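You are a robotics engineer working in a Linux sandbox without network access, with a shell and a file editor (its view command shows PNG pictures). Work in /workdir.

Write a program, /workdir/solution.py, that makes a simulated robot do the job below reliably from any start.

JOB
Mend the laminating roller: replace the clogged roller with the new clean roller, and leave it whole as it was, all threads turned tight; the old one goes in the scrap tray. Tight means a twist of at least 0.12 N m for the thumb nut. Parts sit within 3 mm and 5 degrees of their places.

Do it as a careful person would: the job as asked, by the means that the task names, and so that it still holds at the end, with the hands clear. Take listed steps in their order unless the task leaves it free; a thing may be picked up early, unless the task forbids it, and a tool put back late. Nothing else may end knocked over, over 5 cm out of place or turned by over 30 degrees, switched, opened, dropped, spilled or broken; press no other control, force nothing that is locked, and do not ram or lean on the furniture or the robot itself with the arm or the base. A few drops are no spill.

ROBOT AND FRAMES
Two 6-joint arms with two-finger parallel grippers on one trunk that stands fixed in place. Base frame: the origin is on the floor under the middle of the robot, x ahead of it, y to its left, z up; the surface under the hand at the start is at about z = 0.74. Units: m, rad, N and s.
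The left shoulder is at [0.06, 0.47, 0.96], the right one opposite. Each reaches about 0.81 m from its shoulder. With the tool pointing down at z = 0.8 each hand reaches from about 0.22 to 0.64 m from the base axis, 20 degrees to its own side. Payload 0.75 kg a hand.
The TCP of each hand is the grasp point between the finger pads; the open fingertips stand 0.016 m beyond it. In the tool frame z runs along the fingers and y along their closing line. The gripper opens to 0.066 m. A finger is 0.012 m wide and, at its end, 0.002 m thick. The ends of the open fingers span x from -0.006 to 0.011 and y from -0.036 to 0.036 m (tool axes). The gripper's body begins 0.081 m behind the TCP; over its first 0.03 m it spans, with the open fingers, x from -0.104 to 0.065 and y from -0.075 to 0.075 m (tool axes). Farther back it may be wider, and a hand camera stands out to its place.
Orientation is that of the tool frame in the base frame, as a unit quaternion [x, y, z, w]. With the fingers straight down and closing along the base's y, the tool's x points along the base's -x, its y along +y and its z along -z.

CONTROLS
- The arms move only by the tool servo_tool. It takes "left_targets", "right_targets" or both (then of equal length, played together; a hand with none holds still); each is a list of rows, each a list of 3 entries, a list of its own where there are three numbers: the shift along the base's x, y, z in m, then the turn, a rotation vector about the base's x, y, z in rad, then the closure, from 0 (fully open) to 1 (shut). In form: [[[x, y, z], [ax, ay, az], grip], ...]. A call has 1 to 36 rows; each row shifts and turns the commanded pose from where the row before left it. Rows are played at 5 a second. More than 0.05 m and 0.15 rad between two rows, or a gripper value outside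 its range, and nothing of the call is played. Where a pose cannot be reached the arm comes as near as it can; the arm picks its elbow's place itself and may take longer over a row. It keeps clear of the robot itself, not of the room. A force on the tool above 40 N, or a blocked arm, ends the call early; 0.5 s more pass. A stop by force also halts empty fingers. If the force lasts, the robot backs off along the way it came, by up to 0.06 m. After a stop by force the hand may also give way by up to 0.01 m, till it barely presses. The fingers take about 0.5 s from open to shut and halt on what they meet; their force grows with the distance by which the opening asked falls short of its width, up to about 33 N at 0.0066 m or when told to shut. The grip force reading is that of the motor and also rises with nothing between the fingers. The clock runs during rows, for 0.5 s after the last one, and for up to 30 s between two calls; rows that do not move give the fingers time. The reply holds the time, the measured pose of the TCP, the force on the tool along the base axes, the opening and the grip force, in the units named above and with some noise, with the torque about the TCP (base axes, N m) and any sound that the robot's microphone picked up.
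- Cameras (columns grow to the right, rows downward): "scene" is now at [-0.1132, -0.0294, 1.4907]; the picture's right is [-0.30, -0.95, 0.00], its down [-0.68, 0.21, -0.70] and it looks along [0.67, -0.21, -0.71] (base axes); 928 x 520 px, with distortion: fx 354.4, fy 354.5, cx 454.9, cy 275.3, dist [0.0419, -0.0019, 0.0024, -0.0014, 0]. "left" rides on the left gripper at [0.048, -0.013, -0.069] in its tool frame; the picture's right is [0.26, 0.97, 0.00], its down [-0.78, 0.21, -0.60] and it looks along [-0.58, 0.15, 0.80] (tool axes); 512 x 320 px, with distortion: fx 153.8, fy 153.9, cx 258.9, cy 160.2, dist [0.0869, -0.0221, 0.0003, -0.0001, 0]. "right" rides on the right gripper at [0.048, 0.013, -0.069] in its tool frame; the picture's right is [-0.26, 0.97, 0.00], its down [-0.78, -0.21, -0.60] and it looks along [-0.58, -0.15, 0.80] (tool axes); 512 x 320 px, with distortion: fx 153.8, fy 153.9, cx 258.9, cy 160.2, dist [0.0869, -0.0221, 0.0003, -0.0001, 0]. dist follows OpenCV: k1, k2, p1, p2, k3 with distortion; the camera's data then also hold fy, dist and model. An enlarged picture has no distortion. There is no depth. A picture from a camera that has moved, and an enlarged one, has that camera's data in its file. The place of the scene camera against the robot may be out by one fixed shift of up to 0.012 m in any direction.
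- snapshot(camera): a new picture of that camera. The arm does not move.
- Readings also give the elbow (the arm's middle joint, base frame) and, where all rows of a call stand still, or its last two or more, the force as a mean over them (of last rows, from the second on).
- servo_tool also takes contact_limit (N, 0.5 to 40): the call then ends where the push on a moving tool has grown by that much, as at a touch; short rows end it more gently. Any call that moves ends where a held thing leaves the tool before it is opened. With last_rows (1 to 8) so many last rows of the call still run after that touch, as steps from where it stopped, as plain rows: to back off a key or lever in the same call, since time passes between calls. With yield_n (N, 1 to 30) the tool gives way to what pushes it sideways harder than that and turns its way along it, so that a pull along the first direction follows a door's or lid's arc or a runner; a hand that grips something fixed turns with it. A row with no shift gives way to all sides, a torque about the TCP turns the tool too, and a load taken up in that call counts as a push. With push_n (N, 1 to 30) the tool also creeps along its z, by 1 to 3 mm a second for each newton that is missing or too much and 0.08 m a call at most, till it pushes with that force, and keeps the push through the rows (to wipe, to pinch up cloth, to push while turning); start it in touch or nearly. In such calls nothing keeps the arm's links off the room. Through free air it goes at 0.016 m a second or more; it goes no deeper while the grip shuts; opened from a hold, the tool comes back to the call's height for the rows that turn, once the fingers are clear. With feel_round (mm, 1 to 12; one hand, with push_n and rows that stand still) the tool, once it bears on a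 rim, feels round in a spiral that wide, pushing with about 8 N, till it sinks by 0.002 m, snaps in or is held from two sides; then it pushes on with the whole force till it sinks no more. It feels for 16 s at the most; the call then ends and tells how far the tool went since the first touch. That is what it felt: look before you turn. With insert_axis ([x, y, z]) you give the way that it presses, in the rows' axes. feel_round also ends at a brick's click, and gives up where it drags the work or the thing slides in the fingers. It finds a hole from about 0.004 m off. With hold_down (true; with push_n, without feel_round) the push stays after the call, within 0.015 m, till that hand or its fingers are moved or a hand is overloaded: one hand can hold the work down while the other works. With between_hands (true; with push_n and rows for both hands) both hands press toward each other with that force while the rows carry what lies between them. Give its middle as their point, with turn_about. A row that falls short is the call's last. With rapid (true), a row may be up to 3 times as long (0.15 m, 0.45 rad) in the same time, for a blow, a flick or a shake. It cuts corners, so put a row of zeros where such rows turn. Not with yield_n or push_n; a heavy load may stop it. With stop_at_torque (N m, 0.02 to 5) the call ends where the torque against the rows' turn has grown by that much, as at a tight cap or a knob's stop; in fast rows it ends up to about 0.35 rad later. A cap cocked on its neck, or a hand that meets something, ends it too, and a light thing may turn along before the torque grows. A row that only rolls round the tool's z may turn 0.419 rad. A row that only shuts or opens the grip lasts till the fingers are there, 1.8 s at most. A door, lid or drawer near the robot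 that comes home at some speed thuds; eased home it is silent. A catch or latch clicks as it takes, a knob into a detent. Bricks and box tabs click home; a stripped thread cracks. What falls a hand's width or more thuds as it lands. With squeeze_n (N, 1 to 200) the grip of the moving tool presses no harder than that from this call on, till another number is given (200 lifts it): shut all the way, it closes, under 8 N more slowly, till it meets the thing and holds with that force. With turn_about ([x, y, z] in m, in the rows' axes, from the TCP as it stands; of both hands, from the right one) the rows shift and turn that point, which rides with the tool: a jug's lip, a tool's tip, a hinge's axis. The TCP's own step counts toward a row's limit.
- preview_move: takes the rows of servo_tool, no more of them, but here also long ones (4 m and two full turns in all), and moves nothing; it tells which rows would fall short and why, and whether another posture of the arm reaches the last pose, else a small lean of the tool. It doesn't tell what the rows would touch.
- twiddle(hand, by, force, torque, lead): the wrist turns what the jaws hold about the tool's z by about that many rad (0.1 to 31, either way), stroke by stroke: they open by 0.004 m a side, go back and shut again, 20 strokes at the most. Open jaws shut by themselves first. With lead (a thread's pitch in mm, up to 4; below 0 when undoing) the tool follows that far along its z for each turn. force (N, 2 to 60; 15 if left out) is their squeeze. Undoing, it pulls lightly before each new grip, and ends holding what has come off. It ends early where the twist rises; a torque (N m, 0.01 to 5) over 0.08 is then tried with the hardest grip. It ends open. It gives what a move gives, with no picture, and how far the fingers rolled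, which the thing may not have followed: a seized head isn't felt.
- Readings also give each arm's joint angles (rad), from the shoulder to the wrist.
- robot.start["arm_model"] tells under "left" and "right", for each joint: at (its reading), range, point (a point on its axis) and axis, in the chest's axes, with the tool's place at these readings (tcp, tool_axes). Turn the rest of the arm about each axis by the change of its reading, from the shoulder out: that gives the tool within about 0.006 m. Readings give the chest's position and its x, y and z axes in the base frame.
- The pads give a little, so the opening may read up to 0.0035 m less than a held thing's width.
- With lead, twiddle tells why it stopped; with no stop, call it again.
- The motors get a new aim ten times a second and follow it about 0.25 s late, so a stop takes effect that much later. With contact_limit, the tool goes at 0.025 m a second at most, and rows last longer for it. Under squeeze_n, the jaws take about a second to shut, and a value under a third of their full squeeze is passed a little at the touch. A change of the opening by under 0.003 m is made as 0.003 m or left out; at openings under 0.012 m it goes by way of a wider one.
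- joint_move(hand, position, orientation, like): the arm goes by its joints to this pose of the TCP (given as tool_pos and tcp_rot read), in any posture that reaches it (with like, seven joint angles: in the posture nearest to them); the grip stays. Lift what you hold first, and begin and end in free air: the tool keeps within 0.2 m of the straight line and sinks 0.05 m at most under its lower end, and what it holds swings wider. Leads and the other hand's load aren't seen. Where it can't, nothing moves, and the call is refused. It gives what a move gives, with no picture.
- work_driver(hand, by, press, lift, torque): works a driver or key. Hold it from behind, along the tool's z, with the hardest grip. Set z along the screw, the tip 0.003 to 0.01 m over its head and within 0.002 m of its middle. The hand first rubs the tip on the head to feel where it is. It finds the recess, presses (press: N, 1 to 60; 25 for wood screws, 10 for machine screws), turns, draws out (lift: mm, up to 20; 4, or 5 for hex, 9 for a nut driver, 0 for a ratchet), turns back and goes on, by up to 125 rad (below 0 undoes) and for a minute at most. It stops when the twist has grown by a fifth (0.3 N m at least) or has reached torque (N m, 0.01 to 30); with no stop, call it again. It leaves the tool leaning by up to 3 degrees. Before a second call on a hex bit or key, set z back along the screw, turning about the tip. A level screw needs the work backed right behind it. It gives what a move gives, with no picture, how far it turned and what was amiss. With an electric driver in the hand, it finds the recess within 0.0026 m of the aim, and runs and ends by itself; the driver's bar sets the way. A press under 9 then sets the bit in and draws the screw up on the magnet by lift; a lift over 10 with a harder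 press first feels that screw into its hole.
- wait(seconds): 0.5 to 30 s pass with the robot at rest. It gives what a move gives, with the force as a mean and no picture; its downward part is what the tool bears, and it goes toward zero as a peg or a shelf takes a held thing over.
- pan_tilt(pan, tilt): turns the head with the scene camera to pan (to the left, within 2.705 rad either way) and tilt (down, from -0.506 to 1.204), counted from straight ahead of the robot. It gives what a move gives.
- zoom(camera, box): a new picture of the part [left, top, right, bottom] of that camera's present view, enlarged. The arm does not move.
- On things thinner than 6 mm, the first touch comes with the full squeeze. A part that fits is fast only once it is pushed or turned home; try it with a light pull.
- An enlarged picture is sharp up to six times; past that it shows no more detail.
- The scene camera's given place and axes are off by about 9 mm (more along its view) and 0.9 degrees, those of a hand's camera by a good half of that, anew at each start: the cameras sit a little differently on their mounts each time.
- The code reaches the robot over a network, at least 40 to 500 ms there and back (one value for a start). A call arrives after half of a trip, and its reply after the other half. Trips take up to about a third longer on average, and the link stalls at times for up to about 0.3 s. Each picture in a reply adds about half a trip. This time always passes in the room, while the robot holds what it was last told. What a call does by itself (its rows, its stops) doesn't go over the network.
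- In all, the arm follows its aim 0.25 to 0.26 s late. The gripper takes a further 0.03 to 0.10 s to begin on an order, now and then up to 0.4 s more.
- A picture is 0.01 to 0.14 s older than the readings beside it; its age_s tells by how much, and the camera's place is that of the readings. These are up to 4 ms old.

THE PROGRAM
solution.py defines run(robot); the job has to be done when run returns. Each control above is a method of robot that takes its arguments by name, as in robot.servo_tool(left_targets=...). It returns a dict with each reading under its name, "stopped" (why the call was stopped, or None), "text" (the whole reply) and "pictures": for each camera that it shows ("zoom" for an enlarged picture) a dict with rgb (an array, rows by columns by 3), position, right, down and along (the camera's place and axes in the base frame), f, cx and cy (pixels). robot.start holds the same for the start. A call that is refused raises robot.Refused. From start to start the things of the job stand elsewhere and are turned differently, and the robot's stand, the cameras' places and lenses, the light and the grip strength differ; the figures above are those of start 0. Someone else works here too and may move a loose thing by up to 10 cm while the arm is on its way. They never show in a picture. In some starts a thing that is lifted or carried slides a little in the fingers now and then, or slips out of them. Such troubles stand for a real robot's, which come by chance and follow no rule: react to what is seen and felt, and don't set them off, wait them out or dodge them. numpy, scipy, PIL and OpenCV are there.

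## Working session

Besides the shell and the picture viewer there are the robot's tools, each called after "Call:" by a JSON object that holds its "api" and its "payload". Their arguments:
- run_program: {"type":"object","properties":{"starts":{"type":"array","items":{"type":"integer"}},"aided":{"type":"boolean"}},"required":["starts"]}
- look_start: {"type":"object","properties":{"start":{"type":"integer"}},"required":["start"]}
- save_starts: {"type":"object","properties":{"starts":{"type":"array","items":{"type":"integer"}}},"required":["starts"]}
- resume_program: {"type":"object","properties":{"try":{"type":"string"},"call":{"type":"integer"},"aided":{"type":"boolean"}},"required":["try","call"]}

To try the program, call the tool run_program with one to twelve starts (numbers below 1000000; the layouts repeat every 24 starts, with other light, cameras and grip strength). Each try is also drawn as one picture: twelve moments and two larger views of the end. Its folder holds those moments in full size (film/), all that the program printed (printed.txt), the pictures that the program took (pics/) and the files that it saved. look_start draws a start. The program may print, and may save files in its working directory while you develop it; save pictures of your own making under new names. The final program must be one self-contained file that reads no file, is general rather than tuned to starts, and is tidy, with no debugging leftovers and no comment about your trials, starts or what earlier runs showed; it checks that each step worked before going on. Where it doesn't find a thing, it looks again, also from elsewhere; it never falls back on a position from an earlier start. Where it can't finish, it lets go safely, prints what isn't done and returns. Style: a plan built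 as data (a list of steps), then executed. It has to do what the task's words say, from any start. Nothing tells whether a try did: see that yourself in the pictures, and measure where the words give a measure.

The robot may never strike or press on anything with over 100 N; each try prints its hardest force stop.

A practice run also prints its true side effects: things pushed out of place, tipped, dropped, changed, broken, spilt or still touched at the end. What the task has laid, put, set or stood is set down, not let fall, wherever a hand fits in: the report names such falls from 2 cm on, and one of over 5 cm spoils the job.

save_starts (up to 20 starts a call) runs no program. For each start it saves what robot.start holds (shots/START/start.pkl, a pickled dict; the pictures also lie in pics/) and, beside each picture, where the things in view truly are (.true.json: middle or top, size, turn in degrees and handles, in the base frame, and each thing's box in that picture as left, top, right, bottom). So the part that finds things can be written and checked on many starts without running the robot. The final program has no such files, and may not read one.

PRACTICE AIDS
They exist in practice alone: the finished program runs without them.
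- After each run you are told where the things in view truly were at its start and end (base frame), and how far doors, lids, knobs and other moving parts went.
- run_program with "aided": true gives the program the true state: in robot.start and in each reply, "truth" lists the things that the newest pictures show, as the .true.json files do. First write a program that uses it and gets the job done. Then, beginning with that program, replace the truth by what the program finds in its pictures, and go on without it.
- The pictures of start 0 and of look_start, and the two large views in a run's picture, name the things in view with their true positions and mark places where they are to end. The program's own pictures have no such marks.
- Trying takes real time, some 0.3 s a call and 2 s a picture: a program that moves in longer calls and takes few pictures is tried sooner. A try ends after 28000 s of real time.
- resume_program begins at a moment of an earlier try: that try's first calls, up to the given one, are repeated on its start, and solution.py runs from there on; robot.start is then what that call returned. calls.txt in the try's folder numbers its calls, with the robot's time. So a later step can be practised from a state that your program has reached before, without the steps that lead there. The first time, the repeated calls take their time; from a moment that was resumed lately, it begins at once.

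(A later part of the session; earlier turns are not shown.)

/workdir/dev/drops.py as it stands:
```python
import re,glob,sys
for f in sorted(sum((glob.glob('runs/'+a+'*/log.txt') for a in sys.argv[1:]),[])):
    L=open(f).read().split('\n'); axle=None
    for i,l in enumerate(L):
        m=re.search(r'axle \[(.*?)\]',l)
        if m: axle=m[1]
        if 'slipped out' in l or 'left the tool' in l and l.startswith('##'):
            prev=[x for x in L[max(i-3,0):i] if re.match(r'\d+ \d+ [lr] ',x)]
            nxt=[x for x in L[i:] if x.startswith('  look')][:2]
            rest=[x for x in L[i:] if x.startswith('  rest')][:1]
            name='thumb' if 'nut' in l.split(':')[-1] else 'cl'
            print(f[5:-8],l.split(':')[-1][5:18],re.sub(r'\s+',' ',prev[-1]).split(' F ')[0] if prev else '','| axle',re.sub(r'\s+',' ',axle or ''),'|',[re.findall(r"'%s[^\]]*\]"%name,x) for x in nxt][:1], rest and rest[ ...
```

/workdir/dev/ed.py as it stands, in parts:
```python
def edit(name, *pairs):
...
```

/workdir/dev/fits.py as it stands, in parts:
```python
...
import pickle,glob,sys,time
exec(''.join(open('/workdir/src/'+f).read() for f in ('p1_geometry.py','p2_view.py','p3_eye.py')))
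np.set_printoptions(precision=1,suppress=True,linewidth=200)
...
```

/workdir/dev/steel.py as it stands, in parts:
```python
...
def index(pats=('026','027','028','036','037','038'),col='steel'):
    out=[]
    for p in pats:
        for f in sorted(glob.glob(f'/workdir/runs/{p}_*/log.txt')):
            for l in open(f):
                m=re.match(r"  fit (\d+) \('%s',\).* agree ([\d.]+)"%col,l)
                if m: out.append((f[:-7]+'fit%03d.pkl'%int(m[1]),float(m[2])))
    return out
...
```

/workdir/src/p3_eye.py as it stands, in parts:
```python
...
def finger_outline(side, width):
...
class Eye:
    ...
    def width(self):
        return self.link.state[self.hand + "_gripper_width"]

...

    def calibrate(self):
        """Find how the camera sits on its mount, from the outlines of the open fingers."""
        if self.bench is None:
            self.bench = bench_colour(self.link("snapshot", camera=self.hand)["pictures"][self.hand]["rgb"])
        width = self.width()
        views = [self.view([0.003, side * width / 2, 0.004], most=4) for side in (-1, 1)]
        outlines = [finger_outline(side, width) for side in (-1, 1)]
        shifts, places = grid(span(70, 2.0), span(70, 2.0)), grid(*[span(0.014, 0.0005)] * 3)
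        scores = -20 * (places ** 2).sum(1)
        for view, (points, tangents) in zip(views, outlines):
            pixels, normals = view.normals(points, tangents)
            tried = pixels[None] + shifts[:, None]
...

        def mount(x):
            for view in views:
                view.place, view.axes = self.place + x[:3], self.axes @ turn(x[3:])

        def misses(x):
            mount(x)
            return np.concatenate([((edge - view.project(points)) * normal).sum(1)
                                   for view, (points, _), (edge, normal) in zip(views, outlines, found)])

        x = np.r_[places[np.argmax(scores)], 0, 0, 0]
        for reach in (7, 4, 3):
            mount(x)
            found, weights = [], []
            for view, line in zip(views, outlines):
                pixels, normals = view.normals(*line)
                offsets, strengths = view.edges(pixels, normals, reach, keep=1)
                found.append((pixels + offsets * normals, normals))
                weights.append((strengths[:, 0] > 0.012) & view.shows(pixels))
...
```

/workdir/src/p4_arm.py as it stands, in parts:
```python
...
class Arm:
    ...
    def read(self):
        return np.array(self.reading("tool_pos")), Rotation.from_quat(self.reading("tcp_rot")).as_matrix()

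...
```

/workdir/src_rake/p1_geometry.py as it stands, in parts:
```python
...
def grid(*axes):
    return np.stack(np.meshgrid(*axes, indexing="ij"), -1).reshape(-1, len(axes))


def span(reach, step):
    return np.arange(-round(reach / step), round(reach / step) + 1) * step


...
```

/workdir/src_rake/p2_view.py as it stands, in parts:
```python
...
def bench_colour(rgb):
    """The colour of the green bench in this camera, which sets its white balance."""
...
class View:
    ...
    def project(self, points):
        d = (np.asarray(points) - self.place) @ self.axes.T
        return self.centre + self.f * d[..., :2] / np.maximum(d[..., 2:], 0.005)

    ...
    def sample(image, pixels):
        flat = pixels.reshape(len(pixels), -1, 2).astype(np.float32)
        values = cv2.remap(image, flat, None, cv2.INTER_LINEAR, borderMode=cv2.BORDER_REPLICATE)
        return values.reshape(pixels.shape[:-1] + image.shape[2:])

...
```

```bash
cd /workdir; python3 dev/drops.py 041 042 | sed 's/\.0//g' | cut -c1-200; for s in 145 144; do grep -B14 -A6 "slipped out" runs/042_start$s/log.txt | sed 's/  */ /g' | cut -c1-190; echo; done;  grep -B8 -A2 "slipped out" runs/042_start148/log.txt runs/041_start153/log.txt -h| sed 's/  */ /g' | cut -c1-190; grep "  calib" runs/042_start155/log.txt | uniq -c; grep -n "zoom\|snap" runs/042_start155/calls.txt | sed -n 24,40p | tr '\n' ' '; ls runs/042_start155/pics | grep left
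```

```text
041_start153 thumb nut sli 394 633 r pick/move [ 391.9 -290. 807. ] | axle 427.3 -24.8 | [["'thumb': [391, -291, 747]"]] ), 'tilt 0')
042_start144 thumb nut sli 101 164 r travel/move [ 423.7 -134. 931.8] | axle  426.2 -132.5 | [["'thumb': [392, -139, 747]"]]  'tilt 180')
042_start145 thumb nut sli 95 167 r travel/move [418. -92.4 935.3] | axle 429.7 -34.3 | [[]] []
042_start148 thumb nut sli 239 424 l travel/move [308. 70.9 910.2] | axle 428.6 74.1 | [["'thumb': [359, 104, 747]"]]  'tilt 180')
84 146 r regrip_nut/jaws [429. -34. 872.] F [5.6, 6.7, -1.0] Mz -0.01 w 0.0363 
85 150 r regrip_nut/roll [427.9 -34.8 871.5] F [0.0, 1.0, -1.2] Mz 0.03 w 0.0363 
> sight
 fit 15 ('brass',) off [-0.6 0. -0.2] top [1.4 1. 2.7] axis [ -0. -0. -57.3] foot [ 1.4 1. 16.7] agree 0.83
 < sight [429. -33.6 868.8] lean [ 1.4 -2.5 0. ]
87 152 r regrip_nut/jaws [428.7 -34.9 871.8] F [1.8, 1.6, -0.4] Mz -0.06 w 0.0226 
88 155 r unscrew/roll [428.7 -34.1 873.5] F [5.5, 5.9, 0.7] Mz -0.05 w 0.0226 
89 157 r nut_is_fast/push [427.8 -35.6 881.6] F [0.2, 0.2, -1.7] Mz -0.04 w 0.0226 
90 159 r nut_is_fast/push [428.6 -34.7 896.3] F [-1.6, -1.8, -1.6] Mz -0.03 w 0.0226 
91 160 r unscrew/move [429.8 -34.1 915.1] F [5.6, 5.3, 1.0] Mz 0.01 w 0.0226 
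 fit 16 ('brass',) off [-1.7 -0.2 1. ] top [-0.7 -0.2 5. ] axis [ 0.1 -0.6 -57.3] foot [-0.7 -0. 19. ] agree 0.95
 look 2 axle [429.7 -34.3] tray [360.4 84.3] stand [519.2 83.5] {'clean?': [550.0, 5.0, 778.0]}
94 164 r travel/move [429.3 -34.4 930.4] F [4.8, 6.1, 0.1] Mz 0.03 w 0.0226 
95 167 r travel/move [418. -92.4 935.3] F [-1.5, -2.5, -0.5] Mz 0.0 w 0.0 stopped in row 11 (right hand): the held thing left the tool; the commanded pose is now the measured one 
## TROUBLE in take_nut_off call 95 : the thumb nut slipped out of the fingers
96 169 r let_go/jaws [418.2 -91.6 935.5] F [1.1, 0.4, 0.1] Mz -0.01 w 0.0359 ['heard: thud, thud']
97 171 r let_go/move [ 420.3 -88.2 1002.5] F [4.0, 5.2, 1.4] Mz -0.03 w 0.0359 
98 179 r travel/move [ 324.9 -468.7 1128.4] F [-0.3, 0.3, -2.0] Mz 0.04 w 0.0359 
99 180 r travel/move [ 325.9 -468.8 1128.7] F [0.0, -0.6, 0.9] Mz 0.0 w 0.0359 
100 181 r travel/move [ 330.8 -468.8 1120.9] F [1.2, 0.7, 1.4] Mz -0.02 w 0.0359 
101 182 r park/park [ 332.2 -469.6 1115. ] F [3.4, 1.1, 1.9] Mz -0.06 w 0.0359 

> sight
 fit 15 ('brass',) off [ 0.1 -0.3 -0.7] top [-0.1 -0.7 5.9] axis [ -1.1 -0.1 -57.3] foot [ 0.2 -0.7 19.9] agree 0.87
 < sight [ 425.7 -132.2 865.1] lean [ 1.8 -1.8 0. ]
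91 150 r regrip_nut/settle [ 427. -132.7 870.9] F [0.5, 0.6, -0.1] Mz 0.06 w 0.0363 
92 151 r regrip_nut/settle [ 427. -132.5 870.5] F [2.3, 1.8, -0.3] Mz 0.04 w 0.0363 
93 152 r regrip_nut/settle [ 425.5 -133.1 869. ] F [-0.2, 0.7, -0.9] Mz 0.11 w 0.0363 
94 154 r regrip_nut/jaws [ 425.9 -133.5 869. ] F [1.2, 2.7, 0.3] Mz 0.08 w 0.0225 
95 157 r unscrew/roll [ 424.8 -131.6 869.4] F [1.3, 2.1, 1.9] Mz -0.07 w 0.0225 
96 158 r nut_is_fast/push [ 423.5 -131.9 872.5] F [4.1, 6.2, -6.0] Mz -0.06 w 0.0225 
97 160 r nut_is_fast/push [ 422.2 -135.2 886.4] F [-0.1, 0.3, -3.8] Mz -0.09 w 0.0225 
98 162 r unscrew/move [ 423.7 -134.1 905.9] F [0.7, 0.0, -1.3] Mz 0.02 w 0.0225 
 fit 16 ('brass',) off [ 0.1 -0.4 0.3] top [ 1.1 -0.4 4.3] axis [ -1. -0.6 -57.3] foot [ 1.3 -0.2 18.3] agree 0.95
 look 2 axle [ 426.2 -132.5] tray [354.3 -15.4] stand [513.7 -13. ] {'clean?': [500.0, -134.0, 778.0]}
101 164 r travel/move [ 423.7 -134. 931.8] F [0.0, 1.5, -2.5] Mz -0.03 w 0.0 stopped in row 5 (right hand): the held thing left the tool; the commanded pose is now the measured one 
## TROUBLE in take_nut_off call 101 : the thumb nut slipped out of the fingers
102 166 r let_go/jaws [ 423.8 -134. 932.2] F [-0.5, -0.8, 0.0] Mz -0.02 w 0.0359 
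103 168 r let_go/move [ 426.2 -131.5 997.6] F [-2.6, -2.7, -1.3] Mz 0.01 w 0.0359 
104 176 r travel/move [ 330.4 -457.7 1120.5] F [0.2, 0.5, -2.2] Mz 0.04 w 0.0359 
105 178 r travel/move [ 327.5 -469.2 1124. ] F [-2.0, -0.3, -1.0] Mz 0.04 w 0.0359 
106 179 r travel/move [ 331.9 -469.1 1123.3] F [0.0, 0.5, 1.4] Mz 0.05 w 0.0359 
107 180 r park/park [ 331.7 -469.1 1115.4] F [4.1, 0.9, 3.5] Mz -0.07 w 0.0359 

233 416 l grip/settle [311.8 64.5 758.3] F [-0.6, 0.5, -0.1] Mz 0.06 w 0.0361 
234 417 l grip/settle [312. 64. 758.3] F [2.4, -2.5, 0.0] Mz 0.09 w 0.0361 
235 418 l grip/settle [311.4 66.2 757.4] F [0.9, -2.4, -0.6] Mz 0.07 w 0.0361 
236 420 l grip/jaws [310.9 65.7 757.3] F [2.3, -3.1, 0.2] Mz 0.05 w 0.0224 
 < grip left thumb nut tilt 0.00 axis [ 0. 0. 57.3] ok score 0.96 q [-57.4 42.3 85.7 -2.3 54. 0.6] offset [-2.7 0.8 -0.4]
237 422 l pick/move [308.4 68.7 803.6] F [-1.8, 2.2, -0.3] Mz 0.01 w 0.0224 
 fit 36 ('brass',) off [0.1 0.2 1.7] top [2.9 0.2 4.7] axis [ -0.8 -1.7 -57.3] foot [ 3.1 0.6 18.7] agree 0.94
239 424 l travel/move [308. 70.9 910.2] F [-0.9, 0.3, -2.5] Mz -0.05 w 0.0 stopped in row 7 (left hand): the held thing left the tool; the commanded pose is now the measured one 
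## TROUBLE in screw_nut_on call 239 : the thumb nut slipped out of the fingers
240 426 l let_go/jaws [308.4 71.1 910.3] F [-0.1, 1.3, -0.6] Mz 0.01 w 0.0359 
241 428 l let_go/move [310.7 69.1 975.4] F [-0.1, 0.6, -1.3] Mz 0.03 w 0.0359 
--
 fit 56 ('brass',) off [0.4 0. 0.4] top [2.8 1.6 8.3] axis [ -0.9 0.3 -57.3] foot [ 3.1 1.5 22.3] agree 0.90
 < sight [ 393.4 -290.1 754.8] lean [3.4 0.1 0. ]
390 628 r grip/settle [ 396.7 -289.6 759.7] F [0.6, 1.1, -0.2] Mz -0.02 w 0.0362 
391 629 r grip/settle [ 397.4 -287.8 759.5] F [1.3, 0.0, 0.4] Mz 0.01 w 0.0362 
392 630 r grip/settle [ 397. -288.9 758.6] F [2.3, 0.8, 0.0] Mz 0.01 w 0.0362 
393 632 r grip/jaws [ 395.5 -289. 758.7] F [-0.5, -0.3, -0.6] Mz 0.01 w 0.0226 
 < grip right thumb nut tilt 0.00 axis [ 0. 0. 57.3] ok score 0.96 q [ 29.9 28.5 113.6 -4.9 37.7 11.6] offset [0. 0. 0.8]
394 633 r pick/move [ 391.9 -290. 807. ] F [-2.7, 0.1, -1.4] Mz 0.01 w 0.0 stopped in row 7 (right hand): the held thing left the tool; the commanded pose is now the measured one 
## TROUBLE in screw_nut_on call 394 : the thumb nut slipped out of the fingers
395 635 r let_go/jaws [ 392.1 -289.9 806.9] F [-0.1, 0.1, 0.8] Mz 0.0 w 0.036 
396 637 r let_go/move [ 393.6 -287.3 861.7] F [0.5, 0.4, -1.0] Mz -0.02 w 0.036 
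      1   calib right 0.98 [ 43.4  12.3 -60.4]
     20   calib left 0.00 [ 47.9 -12.7 -69.6]
      1   calib left 0.94 [ 59.  -16.6 -78.1]
97:97 168.7 s zoom 112:112 192.3 s zoom 120:120 213.8 s snapshot 121:121 213.9 s zoom 122:122 214.1 s zoom 126:126 221.8 s zoom 127:127 222.0 s zoom 130:130 227.8 s zoom 131:131 227.9 s zoom 134:134 236.9 s zoom 135:135 237.1 s zoom 138:138 243.5 s zoom 139:139 243.6 s zoom 142:142 249.4 s zoom 143:143 249.5 s zoom 152:152 273.9 s zoom 156:156 285.7 s zoom 000_left.json
000_left.png
147_left.json
147_left.png
```

```bash
cd /workdir && cp -r src src_042 && cat > /tmp/e7.py <<'EOF'
exec(open('dev/ed.py').read())
edit('p3_eye.py',
(('    def calibrate(self):','        def mount(x):'),
'''    def seek_fingers(self, outlines, shift, most):
        """Views of the two fingers, and the shift of the camera, near this one, that best puts the outlines on them."""
        views = [self.view([0.003, side * self.width() / 2, 0.004] - shift, most=most) for side in (-1, 1)]
        slides, steps = grid(span(80, 2.0), span(80, 2.0)), grid(*[span(0.04 / most, 0.0015 / most)] * 3)
        scores = -20 * (steps ** 2).sum(1)
        for view, (points, tangents) in zip(views, outlines):
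            pixels, normals = view.normals(points - shift, tangents)
            tried = pixels[None] + slides[:, None]
            contrast = view.sample(view.image, tried + 3 * normals) - view.sample(view.image, tried - 3 * normals)
            table = np.clip(contrast.mean(2), -0.08, 0.08).mean(1).reshape(81, 81)
            cells = (view.project(points[26] - shift - steps) - pixels[26] + 80) / 2
            scores += map_coordinates(table, cells.T, order=1)
        return views, shift + steps[np.argmax(scores)]

    def calibrate(self):
        """Find how the camera sits on its mount, from the outlines of the open fingers."""
        if self.bench is None:
            self.bench = bench_colour(self.link("snapshot", camera=self.hand)["pictures"][self.hand]["rgb"])
        outlines, shift = [finger_outline(side, self.width()) for side in (-1, 1)], np.zeros(3)
        for most in (2, 4):
            views, shift = self.seek_fingers(outlines, shift, most)

'''),
('x = np.r_[places[np.argmax(scores)], 0, 0, 0]','x = np.r_[shift, 0, 0, 0]'))
EOF
python3 /tmp/e7.py && cat > dev/calib.py <<'EOF'
"""replay the calibration on undistorted, enlarged parts of the plain snapshots"""
import sys,glob,json,re,time,cv2,numpy as np
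def load(src):
    ns={}; exec(''.join(open(f'/workdir/{src}/'+f).read() for f in ('p1_geometry.py','p2_view.py','p3_eye.py','p4_arm.py')),ns); return ns
def link(ns,png,hand,width):
    rgb=cv2.imread(png)[:,:,::-1].copy(); j=json.load(open(png[:-3]+'json')); K=np.array([[j['f'],0,j['cx']],[0,j['fy'],j['cy']],[0,0,1]]); D=np.array(j['dist'])
    class L(ns['Link']):
        def __init__(s): s.state={hand+'_gripper_width':width}
        def __call__(s,c,**k):
            if c=='snapshot': return {'pictures':{hand:{'rgb':rgb}}}
            b=np.array(k['box'],float); m=512/(b[2]-b[0]); f=j['f']*m
            c0=cv2.undistortPoints(((b[:2]+b[2:])/2).reshape(1,1,2),K,D).ravel(); cx,cy=np.array([256,160])-f*c0
            mx,my=cv2.initUndistortRectifyMap(K,D,None,np.array([[f,0,cx],[0,f,cy],[0,0,1]]),(512,320),cv2.CV_32FC1)
            return {'pictures':{'zoom':dict(rgb=cv2.remap(rgb,mx,my,cv2.INTER_CUBIC),f=f,cx=cx,cy=cy)}}
    return L()
A,B=load('src_042'),load('src'); np.set_printoptions(precision=1,suppress=True); rows=[]
for run in sorted(sum((glob.glob('runs/'+a+'*') for a in sys.argv[1:]),[])):
    log=open(run+'/log.txt').read()
    for hand in ('left','right'):
        m=re.findall(r'calib %s (\S+) \[(.*?)\]'%hand,log); pics=sorted(glob.glob(f'{run}/pics/*_{hand}.png'))
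        if not m or len(pics)<2: continue
        true=np.array(m[-1][1].split(),float); w=float(re.findall(r'\d+ \d+ %s .* w (\S+)'%hand[0],log[:log.index('calib '+hand)])[-1])
        for png,width in ((pics[0],.066),(pics[1],w)):
            out=[]
            for ns in (A,B):
                e=ns['Eye'](link(ns,png,hand,width),hand); e.bench=np.zeros(3); e.calibrate(); out.append((e.trust,np.linalg.norm(e.place*1000-true)))
            rows.append(np.ravel(out))
            if abs(out[0][0]-out[1][0])>.15 or (out[1][0] and out[1][1]>2.5): print(png[5:],true,'old %.2f %.1f new %.2f %.1f'%tuple(rows[-1]))
R=np.array(rows); print(len(R),'found',(R[:,0]>0).sum(),(R[:,2]>0).sum(),'err',np.percentile(R[R[:,0]>0,1],[50,90]),np.percentile(R[R[:,2]>0,3],[50,90]))
EOF
(python3 dev/calib.py 042 037 > /tmp/b1 2>&1 & python3 dev/calib.py 041 040 > /tmp/b2 2>&1; wait); cat /tmp/b1 /tmp/b2; grep -h "  calib" runs/0{27,28,36,37,40,41,42}*/log.txt | grep -v " 0.00 " | sed 's/[][]/ /g' | python3 -c "
import sys,numpy as np
R=np.array([[float(l.split()[3])-47.9,abs(float(l.split()[4]))-12.7,float(l.split()[5])+69.6] for l in sys.stdin]); print(R.std(0),np.abs(R).max(0),len(R))"
```

```text
037_start109/pics/000_left.png [ 54.6 -14.  -75.2] old 0.00 8.8 new 0.79 0.9
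037_start117/pics/000_left.png [ 40.1  -8.4 -65.5] old 0.71 0.5 new 0.00 9.8
037_start118/pics/014_right.png [ 39.2   6.4 -63.5] old 0.00 12.4 new 0.71 0.7
042_start149/pics/157_left.png [ 45.1 -10.  -68.7] old 0.71 0.8 new 0.00 4.0
042_start155/pics/000_left.png [ 59.  -16.6 -78.1] old 0.00 14.5 new 0.86 0.9
042_start155/pics/147_left.png [ 59.  -16.6 -78.1] old 0.00 14.5 new 0.81 0.9
042_start155/pics/000_right.png [ 43.4  12.3 -60.4] old 0.00 10.2 new 0.78 0.7
66 found 44 47 err [0.7 0.9] [0.7 0.9]
040_start121/pics/000_left.png [ 45.  -14.2 -68.2] old 0.00 3.6 new 0.83 0.4
040_start130/pics/013_right.png [ 40.8  16.2 -66. ] old 0.00 8.7 new 0.83 0.7
041_start133/pics/157_left.png [ 53.8 -12.3 -80.8] old 0.00 12.7 new 0.78 0.8
041_start135/pics/013_right.png [ 55.7  17.8 -80.2] old 0.00 14.1 new 0.83 0.9
041_start137/pics/000_left.png [ 51.9 -16.9 -72.9] old 0.83 0.3 new 0.76 5.3
041_start139/pics/000_right.png [ 56.   15.7 -76.9] old 0.00 11.3 new 0.73 0.7
62 found 26 31 err [0.7 0.8] [0.7 0.9]
[4.77674421 3.31922883 4.91763152] [13.4  9.9 11.2] 116
```

```bash
cd /workdir; cat build.sh; wc -l src/*.py
```

```text
#!/bin/bash
# build.sh [clean] | build.sh RESUME STOP
cd /workdir; cat src/p[1-7]_*.py > solution.py
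if [ "$1" != clean ]; then cat src/debug.py >> solution.py; echo "RESUME, STOP = ${1:-None}, ${2:-None}" >> solution.py; fi
python -c "import solution"
  117 src/debug.py
  155 src/p1_geometry.py
  158 src/p2_view.py
  268 src/p3_eye.py
  220 src/p4_arm.py
  211 src/p5_room.py
  208 src/p6_planner.py
  725 src/p7_job.py
 2062 total
```

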